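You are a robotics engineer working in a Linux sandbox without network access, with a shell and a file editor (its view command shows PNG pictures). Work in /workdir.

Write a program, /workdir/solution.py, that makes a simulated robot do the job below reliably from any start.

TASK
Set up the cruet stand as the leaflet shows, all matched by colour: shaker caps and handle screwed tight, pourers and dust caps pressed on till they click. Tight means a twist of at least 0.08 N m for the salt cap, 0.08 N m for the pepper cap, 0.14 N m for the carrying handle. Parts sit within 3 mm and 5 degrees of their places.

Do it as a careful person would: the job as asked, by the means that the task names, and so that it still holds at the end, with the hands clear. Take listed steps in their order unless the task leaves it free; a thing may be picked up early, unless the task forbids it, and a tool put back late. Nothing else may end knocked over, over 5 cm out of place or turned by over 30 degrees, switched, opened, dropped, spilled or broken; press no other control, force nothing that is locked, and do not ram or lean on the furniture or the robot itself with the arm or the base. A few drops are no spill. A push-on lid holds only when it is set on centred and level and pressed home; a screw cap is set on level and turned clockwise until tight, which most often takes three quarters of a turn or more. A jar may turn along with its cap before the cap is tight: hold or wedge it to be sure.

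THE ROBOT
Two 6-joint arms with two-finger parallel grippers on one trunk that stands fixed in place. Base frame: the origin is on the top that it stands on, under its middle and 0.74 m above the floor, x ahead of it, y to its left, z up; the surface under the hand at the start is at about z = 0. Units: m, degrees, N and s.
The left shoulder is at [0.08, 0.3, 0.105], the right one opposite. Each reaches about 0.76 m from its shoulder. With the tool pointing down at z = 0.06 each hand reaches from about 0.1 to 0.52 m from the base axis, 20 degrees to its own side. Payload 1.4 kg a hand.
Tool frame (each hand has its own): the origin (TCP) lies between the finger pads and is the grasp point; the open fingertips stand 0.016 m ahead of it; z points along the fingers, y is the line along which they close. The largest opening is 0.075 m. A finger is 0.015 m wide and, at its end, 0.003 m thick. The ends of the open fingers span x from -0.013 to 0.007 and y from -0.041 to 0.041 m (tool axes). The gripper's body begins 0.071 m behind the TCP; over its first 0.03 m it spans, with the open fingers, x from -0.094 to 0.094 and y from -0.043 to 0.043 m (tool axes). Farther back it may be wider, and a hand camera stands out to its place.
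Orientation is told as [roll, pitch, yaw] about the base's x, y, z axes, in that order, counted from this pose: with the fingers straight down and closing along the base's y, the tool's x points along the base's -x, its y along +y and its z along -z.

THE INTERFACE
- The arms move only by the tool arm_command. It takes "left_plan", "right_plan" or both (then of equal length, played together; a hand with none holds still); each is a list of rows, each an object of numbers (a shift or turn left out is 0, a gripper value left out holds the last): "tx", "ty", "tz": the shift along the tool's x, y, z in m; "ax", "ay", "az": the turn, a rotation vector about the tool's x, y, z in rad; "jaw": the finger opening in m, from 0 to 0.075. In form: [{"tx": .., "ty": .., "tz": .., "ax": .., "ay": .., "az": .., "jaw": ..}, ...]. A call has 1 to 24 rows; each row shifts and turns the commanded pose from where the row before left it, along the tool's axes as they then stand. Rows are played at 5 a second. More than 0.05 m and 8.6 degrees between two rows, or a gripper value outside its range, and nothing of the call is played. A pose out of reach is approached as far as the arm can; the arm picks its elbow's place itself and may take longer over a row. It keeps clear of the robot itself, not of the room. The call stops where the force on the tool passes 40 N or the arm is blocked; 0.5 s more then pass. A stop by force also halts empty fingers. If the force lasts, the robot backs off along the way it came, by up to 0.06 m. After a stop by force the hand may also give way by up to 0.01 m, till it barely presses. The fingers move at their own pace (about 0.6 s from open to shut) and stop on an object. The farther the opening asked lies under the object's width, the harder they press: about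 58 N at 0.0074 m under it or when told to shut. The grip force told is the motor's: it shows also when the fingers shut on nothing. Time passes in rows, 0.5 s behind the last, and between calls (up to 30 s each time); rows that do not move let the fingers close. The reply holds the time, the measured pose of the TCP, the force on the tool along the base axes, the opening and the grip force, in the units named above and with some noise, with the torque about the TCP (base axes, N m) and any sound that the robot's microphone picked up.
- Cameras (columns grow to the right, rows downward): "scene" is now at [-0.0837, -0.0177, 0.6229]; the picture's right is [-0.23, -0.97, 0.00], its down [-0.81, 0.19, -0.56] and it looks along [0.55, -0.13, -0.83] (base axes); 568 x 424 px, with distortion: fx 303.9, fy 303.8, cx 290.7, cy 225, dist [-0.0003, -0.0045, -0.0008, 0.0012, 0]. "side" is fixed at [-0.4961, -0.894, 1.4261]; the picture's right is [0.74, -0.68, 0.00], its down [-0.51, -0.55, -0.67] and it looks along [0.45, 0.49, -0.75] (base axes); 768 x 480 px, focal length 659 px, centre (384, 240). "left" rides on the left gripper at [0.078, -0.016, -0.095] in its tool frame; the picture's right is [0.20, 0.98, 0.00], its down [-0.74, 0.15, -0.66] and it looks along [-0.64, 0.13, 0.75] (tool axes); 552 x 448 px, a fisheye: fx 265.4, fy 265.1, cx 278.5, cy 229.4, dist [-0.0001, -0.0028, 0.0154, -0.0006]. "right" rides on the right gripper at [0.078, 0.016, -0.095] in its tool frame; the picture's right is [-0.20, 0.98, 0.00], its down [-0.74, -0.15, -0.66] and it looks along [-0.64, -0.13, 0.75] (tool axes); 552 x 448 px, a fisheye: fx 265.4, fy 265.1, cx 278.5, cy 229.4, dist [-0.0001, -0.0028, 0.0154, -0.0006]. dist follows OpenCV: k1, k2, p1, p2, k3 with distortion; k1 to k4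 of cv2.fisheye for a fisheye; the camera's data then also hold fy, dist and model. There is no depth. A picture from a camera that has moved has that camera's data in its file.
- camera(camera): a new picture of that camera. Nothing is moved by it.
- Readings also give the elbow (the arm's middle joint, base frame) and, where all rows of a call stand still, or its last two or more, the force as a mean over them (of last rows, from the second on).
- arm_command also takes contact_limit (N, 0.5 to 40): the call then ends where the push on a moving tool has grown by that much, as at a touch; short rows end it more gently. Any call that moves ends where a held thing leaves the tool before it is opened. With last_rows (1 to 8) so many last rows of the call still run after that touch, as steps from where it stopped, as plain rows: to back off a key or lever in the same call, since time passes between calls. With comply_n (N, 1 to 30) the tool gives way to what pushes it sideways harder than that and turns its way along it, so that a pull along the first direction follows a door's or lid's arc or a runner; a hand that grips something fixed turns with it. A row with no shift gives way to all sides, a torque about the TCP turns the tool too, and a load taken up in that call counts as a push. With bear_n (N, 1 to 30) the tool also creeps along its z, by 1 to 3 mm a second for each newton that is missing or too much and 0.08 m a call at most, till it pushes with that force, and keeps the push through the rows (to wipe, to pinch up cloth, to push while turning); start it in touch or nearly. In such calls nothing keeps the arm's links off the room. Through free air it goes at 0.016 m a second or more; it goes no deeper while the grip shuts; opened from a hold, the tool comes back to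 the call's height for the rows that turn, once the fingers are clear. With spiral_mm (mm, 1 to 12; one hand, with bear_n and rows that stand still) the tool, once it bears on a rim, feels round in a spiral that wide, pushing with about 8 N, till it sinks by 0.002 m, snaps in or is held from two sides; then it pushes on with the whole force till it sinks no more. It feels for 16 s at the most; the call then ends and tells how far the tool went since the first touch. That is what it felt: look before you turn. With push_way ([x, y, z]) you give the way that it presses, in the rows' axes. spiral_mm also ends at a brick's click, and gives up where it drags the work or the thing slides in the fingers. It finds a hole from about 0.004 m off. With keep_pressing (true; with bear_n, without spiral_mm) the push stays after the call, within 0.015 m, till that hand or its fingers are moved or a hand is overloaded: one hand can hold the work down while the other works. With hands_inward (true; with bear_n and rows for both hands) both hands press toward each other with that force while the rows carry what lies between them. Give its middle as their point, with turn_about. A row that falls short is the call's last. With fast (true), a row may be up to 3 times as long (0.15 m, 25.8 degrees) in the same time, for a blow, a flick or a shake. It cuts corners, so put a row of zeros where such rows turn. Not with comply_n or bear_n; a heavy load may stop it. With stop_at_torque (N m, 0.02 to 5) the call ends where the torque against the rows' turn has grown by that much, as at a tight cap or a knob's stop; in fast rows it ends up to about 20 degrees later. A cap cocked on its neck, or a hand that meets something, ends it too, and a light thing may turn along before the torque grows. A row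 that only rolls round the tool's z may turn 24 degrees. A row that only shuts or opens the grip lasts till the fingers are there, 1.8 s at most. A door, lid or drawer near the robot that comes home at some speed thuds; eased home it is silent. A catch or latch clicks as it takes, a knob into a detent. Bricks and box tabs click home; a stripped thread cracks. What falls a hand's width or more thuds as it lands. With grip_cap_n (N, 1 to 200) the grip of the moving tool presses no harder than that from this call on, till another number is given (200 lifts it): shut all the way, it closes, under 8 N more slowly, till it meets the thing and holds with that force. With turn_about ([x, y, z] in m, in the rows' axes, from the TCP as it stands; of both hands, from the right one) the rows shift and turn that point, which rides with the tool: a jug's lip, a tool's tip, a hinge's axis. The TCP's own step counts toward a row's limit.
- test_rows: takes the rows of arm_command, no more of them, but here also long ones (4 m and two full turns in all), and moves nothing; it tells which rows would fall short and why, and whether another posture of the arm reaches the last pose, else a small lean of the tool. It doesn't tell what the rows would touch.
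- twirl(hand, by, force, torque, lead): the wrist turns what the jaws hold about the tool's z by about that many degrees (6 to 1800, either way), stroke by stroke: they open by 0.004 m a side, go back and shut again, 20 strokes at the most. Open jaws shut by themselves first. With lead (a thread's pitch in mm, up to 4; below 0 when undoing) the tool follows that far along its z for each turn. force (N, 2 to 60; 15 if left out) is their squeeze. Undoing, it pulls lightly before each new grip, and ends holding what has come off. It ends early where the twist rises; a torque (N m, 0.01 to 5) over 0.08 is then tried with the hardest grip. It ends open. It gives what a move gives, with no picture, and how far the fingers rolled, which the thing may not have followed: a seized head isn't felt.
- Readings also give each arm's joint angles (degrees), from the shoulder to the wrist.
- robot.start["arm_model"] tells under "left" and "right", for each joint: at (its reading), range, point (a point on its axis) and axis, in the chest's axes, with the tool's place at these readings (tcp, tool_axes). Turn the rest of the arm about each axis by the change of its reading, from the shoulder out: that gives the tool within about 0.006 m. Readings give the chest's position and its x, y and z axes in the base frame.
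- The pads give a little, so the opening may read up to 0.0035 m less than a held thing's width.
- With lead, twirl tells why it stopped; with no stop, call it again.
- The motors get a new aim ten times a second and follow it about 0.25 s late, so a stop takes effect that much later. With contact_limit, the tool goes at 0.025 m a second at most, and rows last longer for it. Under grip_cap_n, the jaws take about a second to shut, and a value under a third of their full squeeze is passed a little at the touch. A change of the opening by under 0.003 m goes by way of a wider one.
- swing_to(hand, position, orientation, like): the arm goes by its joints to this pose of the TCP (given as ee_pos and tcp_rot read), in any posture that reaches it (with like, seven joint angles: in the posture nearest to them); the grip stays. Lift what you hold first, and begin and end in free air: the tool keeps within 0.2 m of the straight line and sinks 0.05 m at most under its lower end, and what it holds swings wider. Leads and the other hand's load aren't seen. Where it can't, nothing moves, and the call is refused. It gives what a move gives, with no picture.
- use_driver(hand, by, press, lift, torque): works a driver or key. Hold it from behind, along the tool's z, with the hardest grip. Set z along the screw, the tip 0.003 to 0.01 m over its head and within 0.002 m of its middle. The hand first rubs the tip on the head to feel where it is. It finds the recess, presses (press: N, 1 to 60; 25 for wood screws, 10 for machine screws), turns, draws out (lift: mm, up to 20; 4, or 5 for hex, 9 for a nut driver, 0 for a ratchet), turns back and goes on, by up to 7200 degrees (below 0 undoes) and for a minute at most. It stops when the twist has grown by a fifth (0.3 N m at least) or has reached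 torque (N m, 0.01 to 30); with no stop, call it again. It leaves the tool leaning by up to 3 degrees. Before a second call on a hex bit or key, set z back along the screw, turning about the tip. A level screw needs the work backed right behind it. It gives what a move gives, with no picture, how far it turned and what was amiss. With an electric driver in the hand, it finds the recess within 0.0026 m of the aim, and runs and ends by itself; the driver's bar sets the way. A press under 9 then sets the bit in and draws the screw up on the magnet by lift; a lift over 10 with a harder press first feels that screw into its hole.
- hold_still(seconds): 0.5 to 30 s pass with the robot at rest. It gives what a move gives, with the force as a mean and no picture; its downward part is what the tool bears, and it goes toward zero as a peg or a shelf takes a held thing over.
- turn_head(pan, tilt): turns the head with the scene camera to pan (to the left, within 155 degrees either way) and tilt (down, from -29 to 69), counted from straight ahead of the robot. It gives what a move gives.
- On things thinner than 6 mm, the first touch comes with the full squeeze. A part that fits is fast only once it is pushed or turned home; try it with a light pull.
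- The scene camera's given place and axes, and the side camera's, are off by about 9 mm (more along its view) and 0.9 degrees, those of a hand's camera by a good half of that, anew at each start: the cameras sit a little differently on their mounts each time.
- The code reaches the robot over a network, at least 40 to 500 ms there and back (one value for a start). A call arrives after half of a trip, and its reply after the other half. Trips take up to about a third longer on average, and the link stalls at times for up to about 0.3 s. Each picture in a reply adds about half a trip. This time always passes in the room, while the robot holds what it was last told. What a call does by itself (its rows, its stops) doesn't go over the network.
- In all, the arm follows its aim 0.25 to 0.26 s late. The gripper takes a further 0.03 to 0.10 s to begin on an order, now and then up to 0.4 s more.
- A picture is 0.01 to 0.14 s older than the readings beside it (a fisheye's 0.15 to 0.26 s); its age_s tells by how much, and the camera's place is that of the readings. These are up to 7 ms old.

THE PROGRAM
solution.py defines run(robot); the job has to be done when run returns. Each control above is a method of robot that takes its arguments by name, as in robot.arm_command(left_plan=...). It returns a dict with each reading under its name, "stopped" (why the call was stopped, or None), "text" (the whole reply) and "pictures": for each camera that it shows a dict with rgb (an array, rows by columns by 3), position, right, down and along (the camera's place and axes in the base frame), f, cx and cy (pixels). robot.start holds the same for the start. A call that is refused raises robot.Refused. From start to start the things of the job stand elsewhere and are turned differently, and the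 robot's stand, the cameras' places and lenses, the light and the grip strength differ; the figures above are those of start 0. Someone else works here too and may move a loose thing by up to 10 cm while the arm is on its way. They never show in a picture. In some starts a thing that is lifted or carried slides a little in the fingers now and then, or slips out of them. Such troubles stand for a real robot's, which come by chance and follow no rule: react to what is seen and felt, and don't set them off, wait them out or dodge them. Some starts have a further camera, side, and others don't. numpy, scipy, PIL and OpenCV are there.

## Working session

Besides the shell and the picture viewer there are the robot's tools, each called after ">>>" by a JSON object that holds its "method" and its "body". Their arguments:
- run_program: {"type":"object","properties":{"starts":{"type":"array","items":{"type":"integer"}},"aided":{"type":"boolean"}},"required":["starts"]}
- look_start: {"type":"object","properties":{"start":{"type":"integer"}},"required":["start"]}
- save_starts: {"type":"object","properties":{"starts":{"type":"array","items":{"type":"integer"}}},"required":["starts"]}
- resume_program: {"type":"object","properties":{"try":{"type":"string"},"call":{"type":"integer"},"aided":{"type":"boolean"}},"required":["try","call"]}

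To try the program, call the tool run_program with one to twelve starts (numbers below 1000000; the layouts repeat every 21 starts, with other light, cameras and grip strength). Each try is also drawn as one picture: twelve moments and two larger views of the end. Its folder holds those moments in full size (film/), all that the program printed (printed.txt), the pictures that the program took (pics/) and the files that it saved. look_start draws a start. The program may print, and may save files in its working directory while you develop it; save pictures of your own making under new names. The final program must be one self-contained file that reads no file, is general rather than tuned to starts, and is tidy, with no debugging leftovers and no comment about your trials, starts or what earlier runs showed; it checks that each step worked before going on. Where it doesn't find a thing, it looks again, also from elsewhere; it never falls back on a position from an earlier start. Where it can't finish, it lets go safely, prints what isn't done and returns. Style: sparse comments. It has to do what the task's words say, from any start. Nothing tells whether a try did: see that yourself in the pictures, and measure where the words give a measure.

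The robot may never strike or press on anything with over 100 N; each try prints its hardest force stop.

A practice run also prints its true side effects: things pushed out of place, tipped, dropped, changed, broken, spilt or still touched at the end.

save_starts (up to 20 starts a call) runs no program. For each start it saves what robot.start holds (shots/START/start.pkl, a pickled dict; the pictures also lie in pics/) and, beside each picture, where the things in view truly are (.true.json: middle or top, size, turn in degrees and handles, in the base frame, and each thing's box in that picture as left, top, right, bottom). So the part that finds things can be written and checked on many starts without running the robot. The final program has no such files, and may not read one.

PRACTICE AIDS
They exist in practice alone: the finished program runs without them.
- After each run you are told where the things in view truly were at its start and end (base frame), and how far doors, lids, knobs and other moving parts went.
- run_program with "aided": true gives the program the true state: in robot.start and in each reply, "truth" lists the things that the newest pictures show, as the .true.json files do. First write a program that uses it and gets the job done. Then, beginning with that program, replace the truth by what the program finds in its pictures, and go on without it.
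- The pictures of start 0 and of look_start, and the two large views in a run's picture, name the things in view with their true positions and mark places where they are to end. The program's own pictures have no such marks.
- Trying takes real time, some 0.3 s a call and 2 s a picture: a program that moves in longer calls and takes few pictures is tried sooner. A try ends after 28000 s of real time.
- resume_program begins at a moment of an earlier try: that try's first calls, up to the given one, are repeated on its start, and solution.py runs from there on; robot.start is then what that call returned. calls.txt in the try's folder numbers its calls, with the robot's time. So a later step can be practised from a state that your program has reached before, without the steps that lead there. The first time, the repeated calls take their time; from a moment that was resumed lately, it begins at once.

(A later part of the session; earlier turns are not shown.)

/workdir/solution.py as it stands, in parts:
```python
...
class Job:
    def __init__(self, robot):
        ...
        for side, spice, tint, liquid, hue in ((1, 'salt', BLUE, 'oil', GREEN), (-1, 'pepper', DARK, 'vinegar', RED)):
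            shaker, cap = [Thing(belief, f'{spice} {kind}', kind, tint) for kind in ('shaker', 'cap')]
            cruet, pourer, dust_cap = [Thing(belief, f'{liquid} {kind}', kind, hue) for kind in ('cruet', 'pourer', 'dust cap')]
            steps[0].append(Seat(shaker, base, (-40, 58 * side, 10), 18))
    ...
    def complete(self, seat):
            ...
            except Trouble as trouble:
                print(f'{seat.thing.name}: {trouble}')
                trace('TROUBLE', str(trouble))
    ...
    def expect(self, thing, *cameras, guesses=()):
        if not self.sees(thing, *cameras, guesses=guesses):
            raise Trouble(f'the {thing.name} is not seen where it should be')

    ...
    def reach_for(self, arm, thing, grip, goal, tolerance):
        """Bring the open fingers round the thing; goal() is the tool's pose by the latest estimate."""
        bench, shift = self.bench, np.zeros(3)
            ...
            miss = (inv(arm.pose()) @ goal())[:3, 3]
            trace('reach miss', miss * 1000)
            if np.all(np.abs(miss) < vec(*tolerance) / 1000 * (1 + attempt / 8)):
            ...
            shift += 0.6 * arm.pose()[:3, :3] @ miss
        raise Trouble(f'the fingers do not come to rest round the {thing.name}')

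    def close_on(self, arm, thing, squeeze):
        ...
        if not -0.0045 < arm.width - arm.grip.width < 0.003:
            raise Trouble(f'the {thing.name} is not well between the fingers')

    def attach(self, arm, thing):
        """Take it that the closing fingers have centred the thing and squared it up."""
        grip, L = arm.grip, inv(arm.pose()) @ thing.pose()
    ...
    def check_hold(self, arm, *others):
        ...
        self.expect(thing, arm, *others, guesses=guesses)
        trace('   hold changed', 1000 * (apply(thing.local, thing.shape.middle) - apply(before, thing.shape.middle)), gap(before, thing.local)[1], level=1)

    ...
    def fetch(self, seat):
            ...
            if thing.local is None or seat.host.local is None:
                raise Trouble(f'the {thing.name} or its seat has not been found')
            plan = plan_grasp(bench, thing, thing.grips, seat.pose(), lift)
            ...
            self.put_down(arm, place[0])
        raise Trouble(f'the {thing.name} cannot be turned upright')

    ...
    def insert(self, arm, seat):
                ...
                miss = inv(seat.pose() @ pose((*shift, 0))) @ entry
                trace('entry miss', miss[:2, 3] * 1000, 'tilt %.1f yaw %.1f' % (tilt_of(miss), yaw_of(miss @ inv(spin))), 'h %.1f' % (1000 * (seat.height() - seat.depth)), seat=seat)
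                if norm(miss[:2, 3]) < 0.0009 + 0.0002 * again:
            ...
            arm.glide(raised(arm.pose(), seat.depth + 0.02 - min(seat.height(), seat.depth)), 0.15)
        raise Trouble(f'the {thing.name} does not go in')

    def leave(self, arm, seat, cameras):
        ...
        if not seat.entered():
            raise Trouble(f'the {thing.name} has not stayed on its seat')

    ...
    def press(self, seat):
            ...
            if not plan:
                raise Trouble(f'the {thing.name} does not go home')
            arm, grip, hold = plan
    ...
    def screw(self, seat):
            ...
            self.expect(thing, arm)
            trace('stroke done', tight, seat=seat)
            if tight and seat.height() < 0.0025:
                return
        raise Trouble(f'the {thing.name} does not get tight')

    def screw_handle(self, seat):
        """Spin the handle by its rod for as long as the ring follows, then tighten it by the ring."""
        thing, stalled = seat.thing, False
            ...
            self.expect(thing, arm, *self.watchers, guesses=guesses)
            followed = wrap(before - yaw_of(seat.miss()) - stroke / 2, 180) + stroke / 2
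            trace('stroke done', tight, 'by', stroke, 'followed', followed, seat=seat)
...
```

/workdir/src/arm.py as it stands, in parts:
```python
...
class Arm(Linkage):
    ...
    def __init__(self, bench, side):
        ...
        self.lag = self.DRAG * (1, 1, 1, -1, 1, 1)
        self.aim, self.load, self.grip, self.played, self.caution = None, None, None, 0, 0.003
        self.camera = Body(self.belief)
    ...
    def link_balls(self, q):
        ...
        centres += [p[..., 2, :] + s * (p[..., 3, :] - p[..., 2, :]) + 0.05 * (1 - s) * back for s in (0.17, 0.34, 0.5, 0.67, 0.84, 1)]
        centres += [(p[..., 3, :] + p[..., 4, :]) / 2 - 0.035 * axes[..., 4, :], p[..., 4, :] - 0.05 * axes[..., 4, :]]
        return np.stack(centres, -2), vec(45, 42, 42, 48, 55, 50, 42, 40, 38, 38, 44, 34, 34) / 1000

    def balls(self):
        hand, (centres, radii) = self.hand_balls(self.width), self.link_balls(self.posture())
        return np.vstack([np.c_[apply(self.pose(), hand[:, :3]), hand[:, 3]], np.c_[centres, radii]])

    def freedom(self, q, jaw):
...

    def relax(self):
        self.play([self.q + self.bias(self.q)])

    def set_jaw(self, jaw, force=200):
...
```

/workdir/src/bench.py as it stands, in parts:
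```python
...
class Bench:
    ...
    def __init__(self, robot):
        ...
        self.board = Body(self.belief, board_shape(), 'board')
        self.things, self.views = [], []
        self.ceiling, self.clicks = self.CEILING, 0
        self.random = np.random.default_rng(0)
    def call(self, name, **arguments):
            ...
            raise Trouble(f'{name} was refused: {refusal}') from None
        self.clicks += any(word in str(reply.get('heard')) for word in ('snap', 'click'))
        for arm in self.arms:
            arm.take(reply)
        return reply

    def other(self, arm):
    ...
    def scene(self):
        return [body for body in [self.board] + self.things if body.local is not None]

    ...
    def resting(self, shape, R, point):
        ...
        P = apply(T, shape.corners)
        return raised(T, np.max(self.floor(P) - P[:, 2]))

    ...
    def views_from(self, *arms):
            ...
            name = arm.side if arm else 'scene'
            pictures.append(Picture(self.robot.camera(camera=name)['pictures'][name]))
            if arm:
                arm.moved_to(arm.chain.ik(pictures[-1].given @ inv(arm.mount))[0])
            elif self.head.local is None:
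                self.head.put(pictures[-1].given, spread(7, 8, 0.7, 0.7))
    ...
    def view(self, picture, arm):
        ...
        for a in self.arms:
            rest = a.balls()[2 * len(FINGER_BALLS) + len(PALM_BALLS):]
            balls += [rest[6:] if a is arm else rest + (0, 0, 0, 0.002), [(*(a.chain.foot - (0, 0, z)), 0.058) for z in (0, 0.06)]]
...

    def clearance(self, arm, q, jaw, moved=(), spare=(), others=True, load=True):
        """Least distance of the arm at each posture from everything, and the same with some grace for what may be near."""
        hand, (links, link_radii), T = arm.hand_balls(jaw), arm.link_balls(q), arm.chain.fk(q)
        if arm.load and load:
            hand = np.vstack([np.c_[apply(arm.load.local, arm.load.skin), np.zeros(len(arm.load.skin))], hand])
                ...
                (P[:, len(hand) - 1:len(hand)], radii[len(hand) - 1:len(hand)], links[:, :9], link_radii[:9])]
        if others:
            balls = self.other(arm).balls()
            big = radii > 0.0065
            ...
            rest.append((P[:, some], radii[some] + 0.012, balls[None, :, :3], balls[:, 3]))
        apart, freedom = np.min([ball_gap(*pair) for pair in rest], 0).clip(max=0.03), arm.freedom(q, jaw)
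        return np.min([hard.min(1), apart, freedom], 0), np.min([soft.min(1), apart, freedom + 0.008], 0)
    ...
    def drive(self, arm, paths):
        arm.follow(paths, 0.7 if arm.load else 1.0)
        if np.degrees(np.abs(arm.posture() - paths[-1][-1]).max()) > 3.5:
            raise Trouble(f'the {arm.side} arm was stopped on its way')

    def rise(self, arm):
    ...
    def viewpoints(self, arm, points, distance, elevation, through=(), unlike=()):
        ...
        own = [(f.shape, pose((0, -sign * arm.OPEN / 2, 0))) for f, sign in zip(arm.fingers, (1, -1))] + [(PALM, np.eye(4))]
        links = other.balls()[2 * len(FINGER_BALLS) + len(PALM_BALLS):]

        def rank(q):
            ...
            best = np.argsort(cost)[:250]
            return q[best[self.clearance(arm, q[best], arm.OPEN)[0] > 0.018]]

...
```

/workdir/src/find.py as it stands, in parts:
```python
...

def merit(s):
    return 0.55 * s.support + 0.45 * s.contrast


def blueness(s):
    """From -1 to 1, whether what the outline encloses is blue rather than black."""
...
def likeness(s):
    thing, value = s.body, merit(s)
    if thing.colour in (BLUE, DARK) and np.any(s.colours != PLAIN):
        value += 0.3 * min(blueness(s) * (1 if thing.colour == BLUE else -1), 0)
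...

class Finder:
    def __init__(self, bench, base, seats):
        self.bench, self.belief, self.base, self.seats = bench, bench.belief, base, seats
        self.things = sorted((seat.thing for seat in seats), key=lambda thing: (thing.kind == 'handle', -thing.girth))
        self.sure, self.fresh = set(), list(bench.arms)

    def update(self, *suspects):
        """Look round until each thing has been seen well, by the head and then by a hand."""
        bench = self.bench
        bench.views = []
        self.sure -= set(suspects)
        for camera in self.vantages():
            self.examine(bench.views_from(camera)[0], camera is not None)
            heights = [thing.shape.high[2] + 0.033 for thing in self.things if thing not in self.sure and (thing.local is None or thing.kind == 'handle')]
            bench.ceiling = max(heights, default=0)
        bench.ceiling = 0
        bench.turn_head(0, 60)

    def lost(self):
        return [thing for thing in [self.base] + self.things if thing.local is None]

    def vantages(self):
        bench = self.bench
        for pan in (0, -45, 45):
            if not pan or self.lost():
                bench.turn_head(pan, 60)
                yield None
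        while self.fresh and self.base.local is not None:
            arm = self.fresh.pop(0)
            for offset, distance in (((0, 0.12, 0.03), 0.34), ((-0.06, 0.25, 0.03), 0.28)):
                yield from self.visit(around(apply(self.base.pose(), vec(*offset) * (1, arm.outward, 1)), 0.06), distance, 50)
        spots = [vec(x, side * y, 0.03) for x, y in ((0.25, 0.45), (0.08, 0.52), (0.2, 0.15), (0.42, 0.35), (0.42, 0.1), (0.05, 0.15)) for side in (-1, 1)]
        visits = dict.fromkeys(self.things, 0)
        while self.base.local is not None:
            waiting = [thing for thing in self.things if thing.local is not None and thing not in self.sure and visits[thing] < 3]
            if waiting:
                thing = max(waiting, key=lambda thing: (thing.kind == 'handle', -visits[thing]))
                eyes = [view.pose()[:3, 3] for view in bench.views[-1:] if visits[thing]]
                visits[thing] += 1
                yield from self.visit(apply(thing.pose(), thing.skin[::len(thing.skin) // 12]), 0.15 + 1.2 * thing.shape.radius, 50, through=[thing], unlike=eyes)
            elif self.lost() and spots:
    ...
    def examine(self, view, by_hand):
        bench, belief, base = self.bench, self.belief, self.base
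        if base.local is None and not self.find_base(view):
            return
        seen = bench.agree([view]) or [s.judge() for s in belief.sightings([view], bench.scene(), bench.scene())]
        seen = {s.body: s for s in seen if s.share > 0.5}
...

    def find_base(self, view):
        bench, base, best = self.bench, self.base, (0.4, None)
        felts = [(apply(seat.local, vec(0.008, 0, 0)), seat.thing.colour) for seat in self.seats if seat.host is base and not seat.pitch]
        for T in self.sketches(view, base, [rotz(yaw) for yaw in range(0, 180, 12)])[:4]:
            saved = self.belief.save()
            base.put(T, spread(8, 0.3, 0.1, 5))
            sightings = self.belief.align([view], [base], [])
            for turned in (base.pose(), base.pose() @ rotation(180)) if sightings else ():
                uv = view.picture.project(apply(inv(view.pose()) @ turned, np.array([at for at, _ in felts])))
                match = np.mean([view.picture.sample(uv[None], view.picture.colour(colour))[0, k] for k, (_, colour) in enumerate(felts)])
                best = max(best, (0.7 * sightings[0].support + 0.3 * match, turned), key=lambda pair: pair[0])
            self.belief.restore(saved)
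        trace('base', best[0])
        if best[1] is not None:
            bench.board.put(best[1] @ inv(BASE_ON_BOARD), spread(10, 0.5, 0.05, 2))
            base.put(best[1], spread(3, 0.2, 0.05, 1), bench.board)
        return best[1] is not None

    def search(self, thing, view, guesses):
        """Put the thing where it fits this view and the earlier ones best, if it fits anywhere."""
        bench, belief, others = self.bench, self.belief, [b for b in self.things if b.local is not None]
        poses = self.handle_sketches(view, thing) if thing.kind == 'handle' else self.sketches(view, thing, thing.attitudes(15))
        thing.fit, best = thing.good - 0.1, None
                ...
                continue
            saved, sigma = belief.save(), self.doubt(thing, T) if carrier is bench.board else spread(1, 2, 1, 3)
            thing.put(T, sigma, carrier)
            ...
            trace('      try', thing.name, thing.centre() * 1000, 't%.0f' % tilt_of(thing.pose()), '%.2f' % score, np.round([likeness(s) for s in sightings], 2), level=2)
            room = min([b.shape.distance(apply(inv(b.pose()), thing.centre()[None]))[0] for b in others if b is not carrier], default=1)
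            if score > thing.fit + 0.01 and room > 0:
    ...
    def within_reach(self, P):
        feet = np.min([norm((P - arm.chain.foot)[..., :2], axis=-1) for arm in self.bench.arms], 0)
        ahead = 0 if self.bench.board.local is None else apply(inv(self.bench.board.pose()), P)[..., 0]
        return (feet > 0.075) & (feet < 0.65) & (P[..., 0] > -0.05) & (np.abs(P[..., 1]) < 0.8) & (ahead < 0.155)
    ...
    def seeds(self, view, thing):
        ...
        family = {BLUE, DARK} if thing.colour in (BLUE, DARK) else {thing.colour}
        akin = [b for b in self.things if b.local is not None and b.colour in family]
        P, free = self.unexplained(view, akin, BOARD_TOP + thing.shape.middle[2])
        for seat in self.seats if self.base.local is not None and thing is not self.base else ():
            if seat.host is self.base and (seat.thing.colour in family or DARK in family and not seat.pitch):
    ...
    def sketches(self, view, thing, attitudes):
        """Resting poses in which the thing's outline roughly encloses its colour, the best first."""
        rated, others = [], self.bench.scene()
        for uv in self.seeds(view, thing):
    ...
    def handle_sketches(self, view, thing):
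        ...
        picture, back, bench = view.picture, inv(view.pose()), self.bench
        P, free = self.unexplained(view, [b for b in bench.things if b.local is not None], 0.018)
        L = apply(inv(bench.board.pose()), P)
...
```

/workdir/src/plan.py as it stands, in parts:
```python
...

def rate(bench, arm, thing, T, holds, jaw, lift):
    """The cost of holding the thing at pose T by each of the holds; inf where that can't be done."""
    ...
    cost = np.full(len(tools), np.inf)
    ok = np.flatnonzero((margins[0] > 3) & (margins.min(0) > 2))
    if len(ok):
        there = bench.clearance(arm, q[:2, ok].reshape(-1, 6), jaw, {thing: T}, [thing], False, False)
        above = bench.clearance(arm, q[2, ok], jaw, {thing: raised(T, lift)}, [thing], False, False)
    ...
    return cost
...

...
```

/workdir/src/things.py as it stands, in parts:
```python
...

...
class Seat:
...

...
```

```bash
cd /workdir/tools; python3 - <<'E'
from u import *
import collections
for s in (25,26,28,31,37,38):
    L=pickle.load(open(f'/workdir/runs/017_start{s}/log.pkl','rb')); C=collections.defaultdict(list); N=0
    for i,(n,k,r) in enumerate(L):
        if k.get('camera')=='scene' and 'overlay' in r:
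            N+=1
            for name,uv,sup,fil,sh in r['overlay']:
                if sh>.8 and name not in('board',) and not (sup>.3 and (fil>.3 or 'handle' in name or name=='base')): C[name].append((i,round(float(sup),2),round(float(fil),2)))
    print(s,N,dict(C))
E
```

```text
25 30 {}
26 28 {'oil dust cap': [(654, 0.03, 0.0)]}
28 26 {'oil dust cap': [(652, 0.02, 0.0)]}
31 24 {}
37 36 {'salt shaker': [(41, 0.08, 0.0)]}
38 24 {}
```

```bash
cd /workdir/tools; ./e <<'E'
# arm
sub('arm',"p[..., 4, :] - 0.05 * axes[..., 4, :]]","p[..., 4, :] - 0.058 * axes[..., 4, :]]")
sub('arm',"38, 38, 44, 34, 34) / 1000","38, 38, 44, 42, 46) / 1000")
sub('arm',"self.aim, self.load, self.grip, self.played, self.caution = None, None, None, 0, 0.003","self.aim, self.load, self.grip = None, None, None\n        self.played, self.caution, self.ahead = 0, 0.007, []")
sub('arm','''    def balls(self):
        hand, (centres, radii) = self.hand_balls(self.width), self.link_balls(self.posture())
        return np.vstack([np.c_[apply(self.pose(), hand[:, :3]), hand[:, 3]], np.c_[centres, radii]])
''','''    def balls(self, q):
        hand, (centres, radii) = self.hand_balls(self.width), self.link_balls(q)
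        return np.vstack([np.c_[apply(self.chain.fk(q), hand[:, :3]), hand[:, 3]], np.c_[centres, radii]])
''')
sub('arm','''    def relax(self):
        self.play([self.q + self.bias(self.q)])
''','''    def ease(self):
        """Take the strain off the joints but for a light push, so that nothing is pulled out of its seat."""
        rest = self.q + self.bias(self.q, 1.5, np.zeros(3))
        start = rest if self.aim is None else self.chain.ik(self.aim)[0]
        self.play(np.linspace(start, rest, 5)[1:], True)
''')
# bench
sub('bench',"""        self.clicks += any(word in str(reply.get('heard')) for word in ('snap', 'click'))
        for arm in self.arms:
            arm.take(reply)
        return reply
""","""        heard = str(reply.get('heard'))
        self.clicks += heard.count('snap') + heard.count('click') - heard.count('pop')
        for arm in self.arms if name != 'camera' else ():
            arm.take(reply)
        return reply
""")
sub('bench',"Picture(self.robot.camera(camera=name)['pictures'][name])","Picture(self.call('camera', camera=name)['pictures'][name])")
sub('bench',"rest = a.balls()[2","rest = a.balls(a.posture())[2")
sub('bench',"links = other.balls()[2","links = other.balls(other.posture())[2")
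cut('bench',"        if others:\n","        apart, freedom","""        other, some = self.other(arm), (radii > 0.0065) | (np.arange(len(radii)) % 4 == 0)
        for posture in [other.posture()] + other.ahead if now else [self.rest_posture(other)]:
            balls = other.balls(posture)
            balls = np.vstack([balls[:2 * len(FINGER_BALLS):5], balls[2 * len(FINGER_BALLS):]])
            rest.append((P[:, some], radii[some] + 0.022, balls[None, :, :3], balls[:, 3]))
""")
sub('bench',"moved=(), spare=(), others=True, load=True):","moved=(), spare=(), now=True):")
sub('bench',"""with some grace for what may be near.\"\"\"
""","""with some grace for what may be near.
        Unless it is for now, the hand counts as empty and the other arm as parked.\"\"\"
""")
sub('bench',"if arm.load and load:","if arm.load and now:")
sub('plan',"[thing], False, False)","[thing], False)",0)
sub('bench',"""        if np.degrees(np.abs(arm.posture() - paths[-1][-1]).max()) > 3.5:
            raise Trouble(f'the {arm.side} arm was stopped on its way')
""","""        for again in (True, False):
            off = np.degrees(np.abs(arm.posture() - paths[-1][-1]).max())
            if off < 3.5:
                return
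            if off > 12 or not again:
                raise Trouble(f'the {arm.side} arm was stopped on its way')
            arm.anchor()
            arm.follow([np.array([arm.posture(), paths[-1][-1]])], 0.4)
""")
sub('bench',"arm.OPEN)[0] > 0.018]]","arm.OPEN)[0] > 0.02]]")
# plan
sub('plan','''def rate(bench, arm, thing, T, holds, jaw, lift):''','''def rate(bench, arm, thing, T, holds, jaw, lift, leeway=0.0):''')
sub('plan',"(margins[0] > 3) & (margins.min(0) > 2))","(margins[0] > 3 - leeway) & (margins.min(0) > 2 - leeway))")
sub('plan',"np.where(hard > 0.0008, strain","np.where(hard > 0.0008 - 0.002 * leeway, strain")
sub('plan',"arm.grip.opening(0.012), lift)\n    if cost.min()","arm.grip.opening(0.012), lift, 1.5)\n    if cost.min()")
sub('plan',"4 * ramp(soft, 0.016, 0.002) ** 2,","4 * ramp(soft, 0.016, 0.002) ** 2 + 3 * ramp(hard, 0.0008, -0.002),")
# things
sub('things',"grips((19, 21), STEEP, 10, 26)","grips((21, 23), STEEP, 10, 26)")
sub('things',"grips((31,), STEEP, 10, 10.7, span=26)","grips((35,), STEEP, 10, 10.7, span=26)")
sub('things',"self.snaps, self.done = snaps, False","self.snaps, self.done, self.stuck, self.turned = snaps, False, False, 0.0")
# find
cut('find','    def update(','    def lost(','''    def update(self, *suspects):
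        """Look round until each thing has been seen well, by the head and then by a hand."""
        bench = self.bench
        bench.views = []
        self.sure -= set(suspects)
        for thing in self.things:
            thing.fit = 0.0 if thing in suspects else thing.fit
            thing.loosen(spread(1.5, 0, 0, 2) * (thing.carrier is bench.board))
        for camera in self.vantages():
            self.examine(bench.views_from(camera)[0], camera is not None)
            heights = [thing.shape.high[2] + 0.033 for thing in self.things if thing not in self.sure and (thing.local is None or thing.kind == 'handle')]
            bench.ceiling = max(heights, default=0)
        for thing in self.things:
            if thing not in self.sure and thing.fit < thing.good:
                thing.local = None
        bench.ceiling = 0
        bench.turn_head(0, 60)

''')
sub('find',"""        if base.local is None and not self.find_base(view):
            return
""","""        if not bench.views:
            self.find_base(view)
        if base.local is None:
            return
""")
cut('find','    def find_base(','    def search(','''    def find_base(self, view):
        """The base is known by its white top and the colours in its pockets."""
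        bench, base, best = self.bench, self.base, (0.5, None)
        felts = [(apply(seat.local, vec(0.008, 0, 0)), seat.thing.colour) for seat in self.seats if seat.host is base and not seat.pitch]
        known = [base.pose()] if base.local is not None else []
        for T in known + self.sketches(view, base, [rotz(yaw) for yaw in range(0, 180, 12)])[:4]:
            saved = self.belief.save()
            base.put(T, spread(8, 0.3, 0.1, 5))
            sightings = self.belief.align([view], [base], [b for b in bench.scene() if b.rides_on(base)])
            for turned in (base.pose(), base.pose() @ rotation(180)) if sightings else ():
                uv = view.picture.project(apply(inv(view.pose()) @ turned, np.array([at for at, _ in felts])))
                match = np.mean([view.picture.sample(uv[None], view.picture.colour(colour))[0, k] for k, (_, colour) in enumerate(felts)])
                best = max(best, (0.7 * sightings[0].support + 0.3 * match, turned), key=lambda pair: pair[0])
            self.belief.restore(saved)
        trace('base %.2f' % best[0])
        if best[1] is None or known and gap(known[0], best[1]) < (0.008,) and gap(known[0], best[1])[1] < 4:
            return
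        if not known:
            bench.board.put(best[1] @ inv(BASE_ON_BOARD), spread(10, 0.5, 0.05, 2))
        base.put(best[1], spread(3, 0.2, 0.05, 1), bench.board)

''')
sub('find',"known and gap(known[0], best[1]) < (0.008,) and gap(known[0], best[1])[1] < 4:","known and np.all(np.less(gap(known[0], best[1]), (0.008, 4))):")
sub('find',"rated, others = [], self.bench.scene()","rated, others = [], [body for body in self.bench.scene() if not body.rides_on(thing)]")
E
grep -n "def floor" -A8 ../src/bench.py | head -12
```

```text
37:    def floor(self, P):
38-        """The height of the table, the board or the base under each point."""
39-        if self.board.local is None:
40-            return np.full(P.shape[:-1], BOARD_TOP)
41-        on_base = np.all(np.abs(apply(inv(self.things[0].pose()), P)[..., :2]) < (0.075, 0.1), -1)
42-        return self.board.pose()[2, 3] + BOARD_TOP * self.on_board(P) + BASE_TOP * on_base
43-
44-    def resting(self, shape, R, point):
45-        """The pose of a shape that is turned by R and let down with its middle over the point."""
```

```bash
cd /workdir/tools; ./e <<'E'
sub('bench','''    def floor(self, P):
        """The height of the table, the board or the base under each point."""
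        if self.board.local is None:
            return np.full(P.shape[:-1], BOARD_TOP)
        on_base = np.all(np.abs(apply(inv(self.things[0].pose()), P)[..., :2]) < (0.075, 0.1), -1)
        return self.board.pose()[2, 3] + BOARD_TOP * self.on_board(P) + BASE_TOP * on_base
''','''    def floor(self, P, shape=None):
        """The height of the table, the board or the base under each point of a shape."""
        if not self.board.known():
            return np.full(P.shape[:-1], BOARD_TOP)
        on_base = np.all(np.abs(apply(inv(self.base.pose()), P)[..., :2]) < (0.075, 0.1), -1) & (shape is not self.base.shape)
        return self.board.pose()[2, 3] + BOARD_TOP * self.on_board(P) + BASE_TOP * on_base
''')
sub('bench',"np.max(self.floor(P) - P[:, 2])","np.max(self.floor(P, shape) - P[:, 2])")
sub('bench',"""        self.things, self.views = [], []
""","""        self.base = Body(self.belief, base_shape(), 'base')
        self.base.colour = WHITE
        self.things, self.views = [], []
""")
sub('bench',"[self.board] + self.things if body.local is not None]","[self.board, self.base] + self.things if body.known()]")
sub('bench',"elif self.head.local is None:","elif not self.head.known():")
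sub('belief','''    def pose(self):
        return self.local if self.carrier is None else''','''    def known(self):
        return self.local is not None and (not isinstance(self.carrier, Body) or self.carrier.known())

    def pose(self):
        return self.local if self.carrier is None else''')
sub('things',"if self.thing.local is None or self.host.local is None:","if not self.thing.known() or not self.host.known():")
sub('plan',"for b in bench.things if b is not thing and b.local is not None]","for b in bench.scene() if b not in (thing, bench.board)]")
sub('plan',"def free_places(bench, thing):","def free_places(bench, thing, attitudes):")
sub('plan',"for each way of lying, the freest","for each attitude, the freest")
sub('plan',"for R in thing.attitudes(30):","for R in attitudes:")
sub('plan',"list(free_places(bench, thing))","list(free_places(bench, thing, thing.attitudes(30)))")
E
cd ../src; python3 - <<'E'
s=open('find.py').read()
i=s.index('class Finder:'); j=s.index('    def find_base(')
s=s[:i]+'''class Finder:
    def __init__(self, bench, seats):
        self.bench, self.belief, self.base = bench, bench.belief, bench.base
        self.seats = {seat.thing: seat for seat in seats}
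        self.things = sorted(self.seats, key=lambda thing: (thing.kind == 'handle', -thing.girth))
        self.sure, self.fresh = set(), list(bench.arms)

    def update(self, *suspects):
        """Look round until each thing has been seen well, by the head and then by a hand."""
        bench = self.bench
        bench.views = []
        for thing in self.things:
            thing.loosen(spread(1.5, 0, 0, 2) * (thing.carrier is bench.board))
            if not thing.known() or thing in suspects and not self.seats[thing].entered():
                self.sure.discard(thing)
                thing.fit = 0.0
        for camera in self.vantages():
            self.examine(bench.views_from(camera)[0], camera is not None)
            unsure = [thing for thing in self.things if thing not in self.sure and (thing.kind == 'handle' or not thing.known())]
            bench.ceiling = max([thing.shape.high[2] + 0.033 for thing in unsure], default=0)
        for thing in self.things:
            if thing not in self.sure and thing.fit < thing.good:
                thing.local = None
        bench.ceiling = max([thing.shape.high[2] + 0.033 for thing in self.things if not thing.known()], default=0)
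        bench.turn_head(0, 60)

    def lost(self):
        return [thing for thing in [self.base] + self.things if not thing.known()]

    def vantages(self):
        bench = self.bench
        for pan in (0, -45, 45):
            if not pan or self.lost():
                bench.turn_head(pan, 60)
                yield None
        while self.fresh and self.base.known():
            arm = self.fresh.pop(0)
            for offset, distance in (((0, 0.12, 0.03), 0.34), ((-0.06, 0.25, 0.03), 0.28)):
                yield from self.visit(around(apply(self.base.pose(), vec(*offset) * (1, arm.outward, 1)), 0.06), distance, 50)
        spots = [vec(x, side * y, 0.03) for x, y in ((0.25, 0.45), (0.08, 0.52), (0.2, 0.15), (0.42, 0.35), (0.42, 0.1), (0.05, 0.15)) for side in (-1, 1)]
        visits = dict.fromkeys(self.things, 0)
        while self.base.known():
            waiting = [thing for thing in self.things if thing.known() and thing not in self.sure and visits[thing] < 3]
            if self.lost() and spots and not any(thing.kind == 'handle' or thing.fit < thing.good for thing in waiting):
                yield from self.visit(around(spots.pop(0), 0.06), 0.3, 50)
            elif waiting:
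                thing = max(waiting, key=lambda thing: (thing.kind == 'handle', thing.fit < thing.good, -visits[thing]))
                eyes = [view.pose()[:3, 3] for view in bench.views[-1:] if visits[thing]]
                visits[thing] += 1
                trace('visit', thing.name, thing.centre() * 1000)
                yield from self.visit(apply(thing.pose(), thing.skin[::len(thing.skin) // 12]), 0.15 + 1.2 * thing.shape.radius, 50, through=[thing], unlike=eyes)
            else:
                break

    def visit(self, points, distance, elevation, **wishes):
        bench = self.bench
        for arm in sorted(bench.arms, key=lambda arm: norm(points.mean(0) - arm.chain.foot)):
            try:
                bench.park(bench.other(arm))
                if bench.peer(arm, points, distance, elevation, **wishes):
                    yield arm
                    return
            except Trouble as trouble:
                print(trouble)

    def examine(self, view, by_hand):
        bench, belief = self.bench, self.belief
        if not bench.views:
            self.find_base(view)
        if not self.base.known():
            return
        seen = bench.agree([view]) or [s.judge() for s in belief.sightings([view], bench.scene(), bench.scene())]
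        seen = {s.body: s for s in seen if s.share > 0.5}
        self.sure -= {body for body, s in seen.items() if not plausible(s)}
        doubtful = [thing for thing in self.things if not thing.known() or thing not in self.sure and (thing in seen or thing.fit < thing.good + 0.1)]
        guesses = [[(thing.pose(), thing.carrier)] if thing.known() else [] for thing in doubtful]
        for thing in doubtful:
            thing.local = None
        for thing, guess in zip(doubtful, guesses):
            self.search(thing, view, guess)
        for s in bench.agree([view]):
            if by_hand and s.body in self.things and s.share > 0.6 and s.body.girth * s.scale > (10 if s.body.kind == 'cap' else 6):
                if min(likeness(s), s.body.fit) > s.body.good and belief.sightings(bench.views, [s.body], bench.scene()):
                    self.sure.add(s.body)
        bench.keep([view])
        trace('examined', finder=self)

'''+s[j:]
s=s.replace("for seat in self.seats if seat.host is base and not seat.pitch]","for seat in self.seats.values() if seat.host is base and not seat.pitch]")
s=s.replace("known = [base.pose()] if base.local is not None else []","known = [base.pose()] if base.known() else []")
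s=s.replace("""        bench, belief, others = self.bench, self.belief, [b for b in self.things if b.local is not None]
""","""        bench, belief, seat = self.bench, self.belief, self.seats[thing]
        others = [b for b in self.things if b.known()]
        guesses = [(T, carrier if carrier.known() else bench.board) for T, carrier in guesses]
        if seat.host.known() and thing.tried:
            guesses.append((seat.pose() @ pose(seat.rest * UP), seat.host))
""")
s=s.replace("else spread(1, 2, 1, 3)","else spread(1.5, 4, 3, 5)")
s=s.replace("for b in others if b is not carrier]","for b in others if b is not carrier]")
s=s.replace("if b.local is not None and b.colour in family]","if b.known() and b.colour in family]")
s=s.replace("for seat in self.seats if self.base.local is not None and thing is not self.base else ():","for seat in self.seats.values() if thing is not self.base else ():")
s=s.replace("ahead = 0 if self.bench.board.local is None else apply(inv(self.bench.board.pose()), P)[..., 0]","ahead = apply(inv(self.bench.board.pose()), P)[..., 0] if self.bench.board.known() else 0")
s=s.replace("[b for b in bench.things if b.local is not None], 0.018)","[b for b in bench.scene() if b is not bench.board], 0.018)")
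s=s.replace("""    thing, value = s.body, merit(s)
""","""    thing = s.body
    value = s.support if thing.carrier.name != 'board' else 0.55 * s.support + 0.45 * s.contrast
""").replace('''def merit(s):
    return 0.55 * s.support + 0.45 * s.contrast


''','')
open('find.py','w').write(s)
E
cat > job.py <<'E'


# ---- The job

IN_HAND = np.r_[0.001, 0.0002, 0.001, np.radians([0.3, 2, 0.3])]
HOVER = 0.010


class Job:
    def __init__(self, robot):
        self.bench = bench = Bench(robot)
        self.belief = belief = bench.belief
        steps = [[] for _ in range(5)]
        for side, spice, tint, liquid, hue in ((1, 'salt', BLUE, 'oil', GREEN), (-1, 'pepper', DARK, 'vinegar', RED)):
            shaker, cap = [Thing(belief, f'{spice} {kind}', kind, tint) for kind in ('shaker', 'cap')]
            cruet, pourer, dust_cap = [Thing(belief, f'{liquid} {kind}', kind, hue) for kind in ('cruet', 'pourer', 'dust cap')]
            steps[0].append(Seat(shaker, bench.base, (-40, 58 * side, 10), 18))
            steps[1].append(Seat(cap, shaker, (0, 0, 57.3), 12.7, rest=8, pitch=3))
            steps[2].append(Seat(cruet, bench.base, (36, 58 * side, 10), 18))
            steps[3].append(Seat(pourer, cruet, (0, 0, 104), 14, snaps=True))
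            steps[4].append(Seat(dust_cap, pourer, (0, 0, 41), 13, snaps=True))
        handle = Thing(belief, 'carrying handle', 'handle', METAL)
        self.seats = sum(steps, []) + [Seat(handle, bench.base, (0, 0, 28), 12, rest=4.5, pitch=1)]
        bench.things = [seat.thing for seat in self.seats]
        self.finder = Finder(bench, self.seats)
        self.origin, self.clicks = None, 0

    def work(self):
        self.prepare()
        self.finder.update()
        for _ in range(3):
            for seat in self.seats:
                if not seat.done:
                    self.complete(seat)
            self.recover()
            for seat in self.seats:
                seat.done = seat.done and seat.entered() and seat.height() < 0.003 and tilt_of(seat.miss()) < 5
            if all(seat.done for seat in self.seats):
                return

    def prepare(self):
        bench = self.bench
        for arm, view in zip(bench.arms, bench.views_from(*bench.arms)):
            view.shapes = []
            self.belief.align([view], arm.fingers, [])
        self.clear_hands()

    def complete(self, seat):
        self.clicks = self.bench.clicks
        for attempt in range(8):
            try:
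                if attempt:
                    self.recover(seat.thing)
                trace('==', seat.thing.name)
                if seat.stuck or not seat.entered():
                    self.insert(self.fetch(seat), seat)
                (self.screw if seat.pitch else self.press)(seat)
                seat.done = True
                trace('DONE', seat=seat)
                return
            except Trouble as trouble:
                print(f'{seat.thing.name}: {trouble}')
                trace('TROUBLE', str(trouble))
        raise Trouble(f'the {seat.thing.name} could not be fitted')

    def recover(self, *suspects):
        self.empty_hands()
        self.clear_hands()
        self.finder.update(*suspects)

    def empty_hands(self):
        bench = self.bench
        for arm in bench.arms:
            if arm.load and arm.width < 0.002:
                arm.load.local = arm.load = None
            if arm.load:
                level = bench.resting(arm.load.shape, self.origin[:3, :3], apply(self.origin, arm.load.shape.middle))
                places = [self.origin] * bool(gap(level, self.origin)[0] < 0.01)
                for T in places + list(free_places(bench, arm.load, [self.origin[:3, :3]])):
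                    try:
                        self.put_down(arm, T)
                    except Trouble as trouble:
                        print(trouble)
                    if not arm.load or arm.width < 0.002:
                        return self.empty_hands()
                raise Trouble(f'the {arm.load.name} cannot be put down')
            if arm.grip:
                self.release(arm)

    def clear_hands(self):
        for arm in self.bench.arms:
            if not self.bench.parked(arm):
                self.bench.rise(arm)
        for arm in self.bench.arms:
            self.bench.park(arm)

    def finish(self):
        for _ in range(3):
            try:
                self.empty_hands()
                self.clear_hands()
                break
            except Trouble as trouble:
                print(trouble)
        undone = [seat.thing.name for seat in self.seats if not seat.done]
        print('Not done: ' + ', '.join(undone) if undone else 'The cruet stand is set up.')

    def expect(self, thing, *cameras, guesses=(), needed=True):
        """Look, and make sure that the thing shows where it should. Unless it is needed, it may be out of sight."""
        sightings = self.bench.look(*cameras, thing=thing, guesses=guesses)
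        own = [s for s in sightings if s.body is thing]
        trace('      sees', thing.name, [(round(s.support, 2), round(s.filled, 2), round(s.share, 2)) for s in own], level=2)
        if not any(map(plausible, own)) and (needed or any(s.share > 0.6 for s in own)):
            raise Trouble(f'the {thing.name} is not seen where it should be')
        return sightings

    # Grasping

    def reach_for(self, arm, thing, grip, goal, tolerance):
        """Bring the open fingers round the thing; goal() is the tool's pose by the latest estimate."""
        bench, shift = self.bench, np.zeros(3)
        bench.park(bench.other(arm))
        bench.open_to(arm, grip.opening(SPARE))
        bench.travel(arm, arm.solve(backed(goal(), STANDOFF)))
        arm.grip = grip
        self.expect(thing, arm)
        for attempt in range(6):
            T = pose(shift) @ goal()
            arm.follow([arm.line(backed(T, 0.015)), arm.line(T, backed(T, 0.015))], 0.3)
            self.expect(thing, arm)
            miss = (inv(arm.pose()) @ goal())[:3, 3]
            trace('reach miss', miss * 1000)
            if np.all(np.abs(miss) < vec(*tolerance) / 1000 * (1 + attempt / 8)):
                return
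            shift += 0.6 * arm.pose()[:3, :3] @ miss
        raise Trouble(f'the fingers do not come to rest round the {thing.name}')

    def close_on(self, arm, thing, squeeze):
        arm.set_jaw(0, squeeze)
        trace('width', arm.width * 1000, arm.grip.width * 1000)
        if not -0.0045 < arm.width - arm.grip.width < 0.003:
            raise Trouble(f'the {thing.name} is not well between the fingers')

    def attach(self, arm, thing):
        """Take it that the closing fingers have centred the thing and squared it up."""
        grip, L = arm.grip, inv(arm.pose()) @ thing.pose()
        contact = apply(L, (grip.height + 0.005) * UP) * (1, 0, 1)
        axis = unit(L[:3, 2] * (1, 0, 1))
        R = expm(np.cross(L[:3, 2], axis)) @ L[:3, :3]
        if grip.period:
            R = R @ rotz(wrap(np.degrees(np.arctan2(-R[1, 0], R[1, 1])), grip.period))
        thing.put(arm.pose() @ pose(contact - (grip.height + 0.005) * axis, R), np.r_[0.0015, 0.0006, 0.0015, np.radians([1, 2, 1])], arm)
        arm.load = thing

    def pick(self, arm, thing, grip, hold):
        bench = self.bench
        trace('pick', arm.side, grip.lean, grip.height * 1000)
        thing.tried.append((arm, grip))
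        thing.loosen(spread(1, 0, 0, 1))
        bench.park(bench.other(arm))
        above = [q for q in bench.exits(arm, arm.solve(thing.pose() @ hold)) if arm.chain.fk(q)[2, 3] > thing.centre()[2] + 0.11]
        above = [q for q in above if bench.clearance(arm, q[None], arm.OPEN)[0][0] > 0.02]
        if above:
            bench.open_to(arm, arm.OPEN)
            bench.travel(arm, above[0])
            sightings = self.expect(thing, arm, None, needed=False)
            for body in {s.body for s in sightings if s.share > 0.8} - {s.body for s in sightings if plausible(s)} - {bench.board}:
                raise Trouble(f'the {body.name} is not where it was')
        self.reach_for(arm, thing, grip, lambda: thing.pose() @ hold, (2.2, 3.5, 1.8) if thing.weight < 0.5 else (3, 4, 3))
        self.close_on(arm, thing, thing.squeeze)
        self.origin = thing.pose()
        self.attach(arm, thing)
        arm.glide(raised(arm.pose(), 0.03))
        self.check_hold(arm)

    def check_hold(self, arm, *others):
        thing = arm.load
        thing.loosen(IN_HAND)
        down = unit(-arm.pose()[2, :3] * (1, 0, 1))
        guesses = [(arm.pose() @ pose(slide * down) @ thing.local, 4 * IN_HAND, arm) for slide in (0.005, 0.015, 0.025)]
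        before = thing.local  # trace(
        self.expect(thing, arm, *others, guesses=guesses)
        trace('   hold changed', 1000 * (apply(thing.local, thing.shape.middle) - apply(before, thing.shape.middle)), gap(before, thing.local)[1], level=1)

    def detach(self, arm, T, sigma, host):
        arm.load.put(T, sigma, host)
        arm.load = None

    def release(self, arm):
        arm.ease()
        arm.set_jaw(max(arm.grip.opening(0.014), arm.width))
        arm.grip = None
        arm.pass_through([backed(arm.pose(), STANDOFF * k / 5) for k in range(1, 6)], 0.5)

    def put_down(self, arm, T):
        bench, thing = self.bench, arm.load
        T = T @ best_spin(bench, arm, T, 0.03)
        bench.travel(arm, arm.solve(raised(T, 0.03) @ inv(thing.local)))
        try:
            self.check_hold(arm)
        except Trouble as trouble:
            print(trouble)
        arm.glide(raised(T, -0.002) @ inv(thing.local), 0.12, push=1, at=apply(thing.local, thing.shape.middle))
        self.detach(arm, bench.resting(thing.shape, T[:3, :3], thing.centre()), spread(3, 0.5, 1, 5), bench.board)
        self.release(arm)
        self.expect(thing, arm, None)

    def fetch(self, seat):
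        bench, thing, lift = self.bench, seat.thing, seat.depth + 0.02
        for _ in range(5):
            if not thing.known() or not seat.host.known():
                raise Trouble(f'the {thing.name} or its seat has not been found')
            plan = plan_grasp(bench, thing, thing.grips, seat.pose(), lift)
            arm, grip, hold, *place = plan or plan_regrasp(bench, thing, seat.pose(), lift)
            self.pick(arm, thing, grip, hold)
            seat.stuck, seat.turned, self.clicks = False, 0.0, bench.clicks
            if not place:
                return arm
            self.put_down(arm, place[0])
        raise Trouble(f'the {thing.name} cannot be turned upright')

    # Fitting

    def watch(self, arm, points, unlike):
        """The other hand is brought to look at the points from the side, clear of where the arm goes next; failing that, the head looks."""
        bench, other = self.bench, self.bench.other(arm)
        through = [b for b in bench.scene() if b.shape.distance(apply(inv(b.pose()), points)).min() < 0.003]
        low = raised(arm.pose(), -0.035)
        arm.ahead = arm.eased([low, backed(low, STANDOFF)])
        try:
            return other if bench.peer(other, points, 0.16, 22, through=through, unlike=[arm.camera.pose()[:3, 3], *unlike]) else None
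        finally:
            arm.ahead = []

    def jostled(self, body):
        while body is not self.bench.board:
            body.loosen(spread(1, 0.05, 0.02, 0.7) if body is self.bench.base else spread(0.3, 0.1, 0.1, 1.5))
            body = body.carrier

    def insert(self, arm, seat):
        bench, thing, eyes = self.bench, seat.thing, []
        spin = best_spin(bench, arm, seat.pose(), seat.depth + 0.02)

        def posture(height, shift=(0, 0)):
            return arm.solve(seat.pose() @ pose((*shift, height)) @ spin @ inv(thing.local))

        bench.travel(arm, posture(seat.depth + 0.03))
        self.check_hold(arm)
        self.expect(seat.host, arm, None, needed=False)
        for attempt in range(9):
            if attempt % 3 == 0:
                arm.follow([np.array([arm.posture(), posture(seat.depth + 0.02)])], 0.2)
                mouth = apply(seat.pose(), (seat.depth + 0.01) * UP)
                watcher = self.watch(arm, around(mouth, 0.8 * thing.shape.blocks[0][1][0], 0.013), eyes)
                eyes = [bench.other(arm).camera.pose()[:3, 3]]
                self.check_hold(arm, watcher)
            shift = bench.random.normal(0, 0.0006, 2) * (attempt > 1)
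            for again in range(5):
                arm.settle(arm.lifted(posture(seat.depth, shift), HOVER), thing.local[:3, 3])
                self.check_hold(arm, watcher)
                entry = arm.chain.fk(arm.lifted(arm.posture(), seat.depth - seat.height())) @ thing.local
                miss = inv(seat.pose() @ pose((*shift, 0))) @ entry
                trace('entry miss', miss[:2, 3] * 1000, 'tilt %.1f yaw %.1f' % (tilt_of(miss), yaw_of(miss @ inv(spin))), 'h %.1f' % (1000 * (seat.height() - seat.depth)), seat=seat)
                if norm(miss[:2, 3]) < 0.0009 + 0.0002 * again:
                    break
            arm.follow([np.array([arm.posture(), arm.lifted(arm.posture(), seat.depth - 0.008 - seat.height())])], 0.06)
            trace('in 8', seat=seat)
            arm.follow([np.array([arm.posture(), posture(seat.rest - 0.001)])], 0.06, push=1.5, at=thing.local[:3, 3])
            self.jostled(seat.host)
            self.check_hold(arm, watcher)
            trace('down', seat=seat)
            if seat.entered():
                return self.leave(arm, seat, watcher)
            arm.glide(raised(arm.pose(), seat.depth + 0.02 - min(seat.height(), seat.depth)), 0.15)
        raise Trouble(f'the {thing.name} does not go in')

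    def leave(self, arm, seat, watcher):
        thing, held = seat.thing, seat.thing.pose()
        if seat.snaps:
            self.push(arm, seat, (5, 9))
        self.detach(arm, seat.level(seat.rest), spread(0.5, 1, 0.4, 2), seat.host)
        if seat.pitch:
            self.turn(arm, seat, 60, 30)
        self.release(arm)
        self.jostled(seat.host)
        self.expect(thing, arm, watcher, guesses=[(held, spread(1.5, 3, 2, 3), seat.host)])
        trace('released', seat=seat)
        if not seat.entered():
            raise Trouble(f'the {thing.name} has not stayed on its seat')

    def push(self, arm, seat, forces):
        for force in forces:
            if seat.snaps and self.bench.clicks > self.clicks:
                break
            reply = arm.glide(raised(arm.pose(), -0.002), push=force, at=apply(inv(arm.pose()), seat.pose()[:3, 3]))
            trace('push', force, vec(*reply[arm.side + '_wrist_force']), seat=seat)
            if reply['stopped']:
                break

    def press(self, seat):
        bench, thing = self.bench, seat.thing
        for most in (12, 20, None):
            if seat.height() < 0.0025 and tilt_of(seat.miss()) < 4 and (bench.clicks > self.clicks or not seat.snaps):
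                return
            plan = most and plan_grasp(bench, thing, SEATED_GRIPS.get(thing.kind, thing.grips))
            if not plan:
                seat.stuck = not seat.snaps or bench.clicks <= self.clicks
                raise Trouble(f'the {thing.name} does not go home')
            arm, grip, hold = plan
            thing.tried.append((arm, grip))
            self.reach_for(arm, thing, grip, lambda: thing.pose() @ hold, (2.5, 3.5, 2))
            arm.set_jaw(0, 28)
            if arm.width > 0.004:
                self.push(arm, seat, np.linspace(3, most if seat.snaps else most / 3, 4))
            self.release(arm)
            self.jostled(thing)
            self.expect(thing, arm, guesses=[(seat.level(0), spread(0.5, 1, 0.4, 2), seat.host)])

    def turn(self, arm, seat, angle, step, limit=1.6):
        """Turn the gripped part clockwise in steps. True once the wrist falls behind by more than the limit, in degrees."""
        bench, thing, frame = self.bench, seat.thing, seat.level()
        angles = np.arange(angle + 1.0)
        path, margins = arm.chain.ik(frame @ pose(np.outer(-seat.pitch * angles / 360, UP), rotz(-angles)) @ inv(frame) @ arm.pose())
        room = np.repeat(bench.clearance(arm, path[::5], arm.grip.opening(0.014), spare=[thing])[0], 5)[:len(path)]
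        last = np.argmin(np.r_[(margins > 1.5) & (room > min(room[0], 0.004) - 0.003), False]) // 5 * 5 - 5 * (room.min() < 0.001)
        last, turned, held = min(last, len(path) - 1), 0, 0
        while turned < last and held < 2:
            goal = min(turned + (min(step, 5) if held else step), last)
            reply = arm.follow([path[turned:goal + 1]], 0.8, push=3, at=apply(inv(arm.pose()), frame[:3, 3]))
            lag = -np.degrees(logm(arm.chain.fk(path[goal])[:3, :3] @ arm.pose()[:3, :3].T))[2]
            turned, held = goal, (held + 1 + (lag > 3.3)) * (lag > limit)
            trace('turn', turned, 'lag', lag, 'M', reply[arm.side + '_torque'][2], 'w', arm.width * 1000, seat=seat)
            if reply['stopped']:
                break
        sunk = min(seat.pitch * turned / 360, seat.height())
        thing.put(seat.level(seat.height() - sunk) @ rotation(-turned), spread(0.3, 1, 0.3, 4), seat.host)
        self.jostled(seat.host)
        return held > 1

    def stroke(self, seat, grips, squeeze, *pace):
        arm, grip, hold, angle = plan_stroke(self.bench, seat, grips)
        trace('stroke', arm.side, grip.lean, grip.height * 1000, angle)
        self.reach_for(arm, seat.thing, grip, lambda: seat.pose() @ pose(seat.height() * UP) @ hold, (3.5, 5, 3))
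        self.close_on(arm, seat.thing, squeeze)
        tight = self.turn(arm, seat, angle, *pace)
        self.release(arm)
        return arm, tight

    def screw(self, seat):
        thing = seat.thing
        if thing.kind == 'handle':
            return self.screw_handle(seat)
        for count in range(12):
            arm, tight = self.stroke(seat, SEATED_GRIPS['cap'], 24 + 4 * max(count - 6, 0), 30)
            thing.loosen(spread(0, 2 * tight, 0, 0))
            self.expect(thing, arm)
            trace('stroke done', tight, seat=seat)
            if tight and seat.height() < 0.0025:
                return
        raise Trouble(f'the {thing.name} does not get tight')

    def screw_handle(self, seat):
        """Spin the handle by its rod for as long as the ring follows, then tighten it by the ring."""
        thing, stalled = seat.thing, False
        for _ in range(40):
            before = yaw_of(seat.miss())
            arm, tight = self.stroke(seat, RING_GRIPS, 16, 2, 2.5) if stalled else self.stroke(seat, SEATED_GRIPS['handle'], 35, 60, 5)
            stroke = (before - yaw_of(seat.miss()) + 5) % 360 - 5
            guesses = [(seat.level() @ rotation(back), spread(0.3, 1, 0.3, 8), seat.host) for back in np.arange(stroke, 8, -20)]
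            self.expect(thing, arm, None, guesses=guesses)
            followed = wrap(before - yaw_of(seat.miss()) - stroke / 2, 180) + stroke / 2
            seat.turned += followed
            trace('stroke done', tight, 'by', stroke, 'followed', followed, 'total', seat.turned, seat=seat)
            if stalled and tight and (seat.height() < 0.002 or seat.turned > 720):
                return
            if stalled or followed < stroke / 2:
                stalled = not stalled or stroke < 35
        raise Trouble(f'the {thing.name} does not get tight')
E
cat > main.py <<'E'


def run(robot):
    cv2.setNumThreads(1)
    robot = hook(robot)  # trace(
    job = Job(robot)
    DEV['job'] = job  # trace(
    try:
        job.work()
    except Trouble as trouble:
        print(trouble)
    finally:
        job.finish()
        robot.save()  # trace(
E
grep -n "local is\|\.things" *.py | grep -v "^x\|^dev" | cut -c1-170
```

```text
belief.py:24:        return self.local is not None and (not isinstance(self.carrier, Body) or self.carrier.known())
belief.py:39:        if self.local is not None:
bench.py:15:        self.things, self.views = [], []
bench.py:34:        return [body for body in [self.board, self.base] + self.things if body.known()]
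find.py:44:        self.things = sorted(self.seats, key=lambda thing: (thing.kind == 'handle', -thing.girth))
find.py:51:        for thing in self.things:
find.py:58:            unsure = [thing for thing in self.things if thing not in self.sure and (thing.kind == 'handle' or not thing.known())]
find.py:60:        for thing in self.things:
find.py:63:        bench.ceiling = max([thing.shape.high[2] + 0.033 for thing in self.things if not thing.known()], default=0)
find.py:67:        return [thing for thing in [self.base] + self.things if not thing.known()]
find.py:80:        visits = dict.fromkeys(self.things, 0)
find.py:82:            waiting = [thing for thing in self.things if thing.known() and thing not in self.sure and visits[thing] < 3]
find.py:114:        doubtful = [thing for thing in self.things if not thing.known() or thing not in self.sure and (thing in seen or thing.fit < thing.good + 0.1)]
find.py:121:            if by_hand and s.body in self.things and s.share > 0.6 and s.body.girth * s.scale > (10 if s.body.kind == 'cap' else 6):
find.py:151:        others = [b for b in self.things if b.known()]
find.py:204:        akin = [b for b in self.things if b.known() and b.colour in family]
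job.py:24:        bench.things = [seat.thing for seat in self.seats]
```

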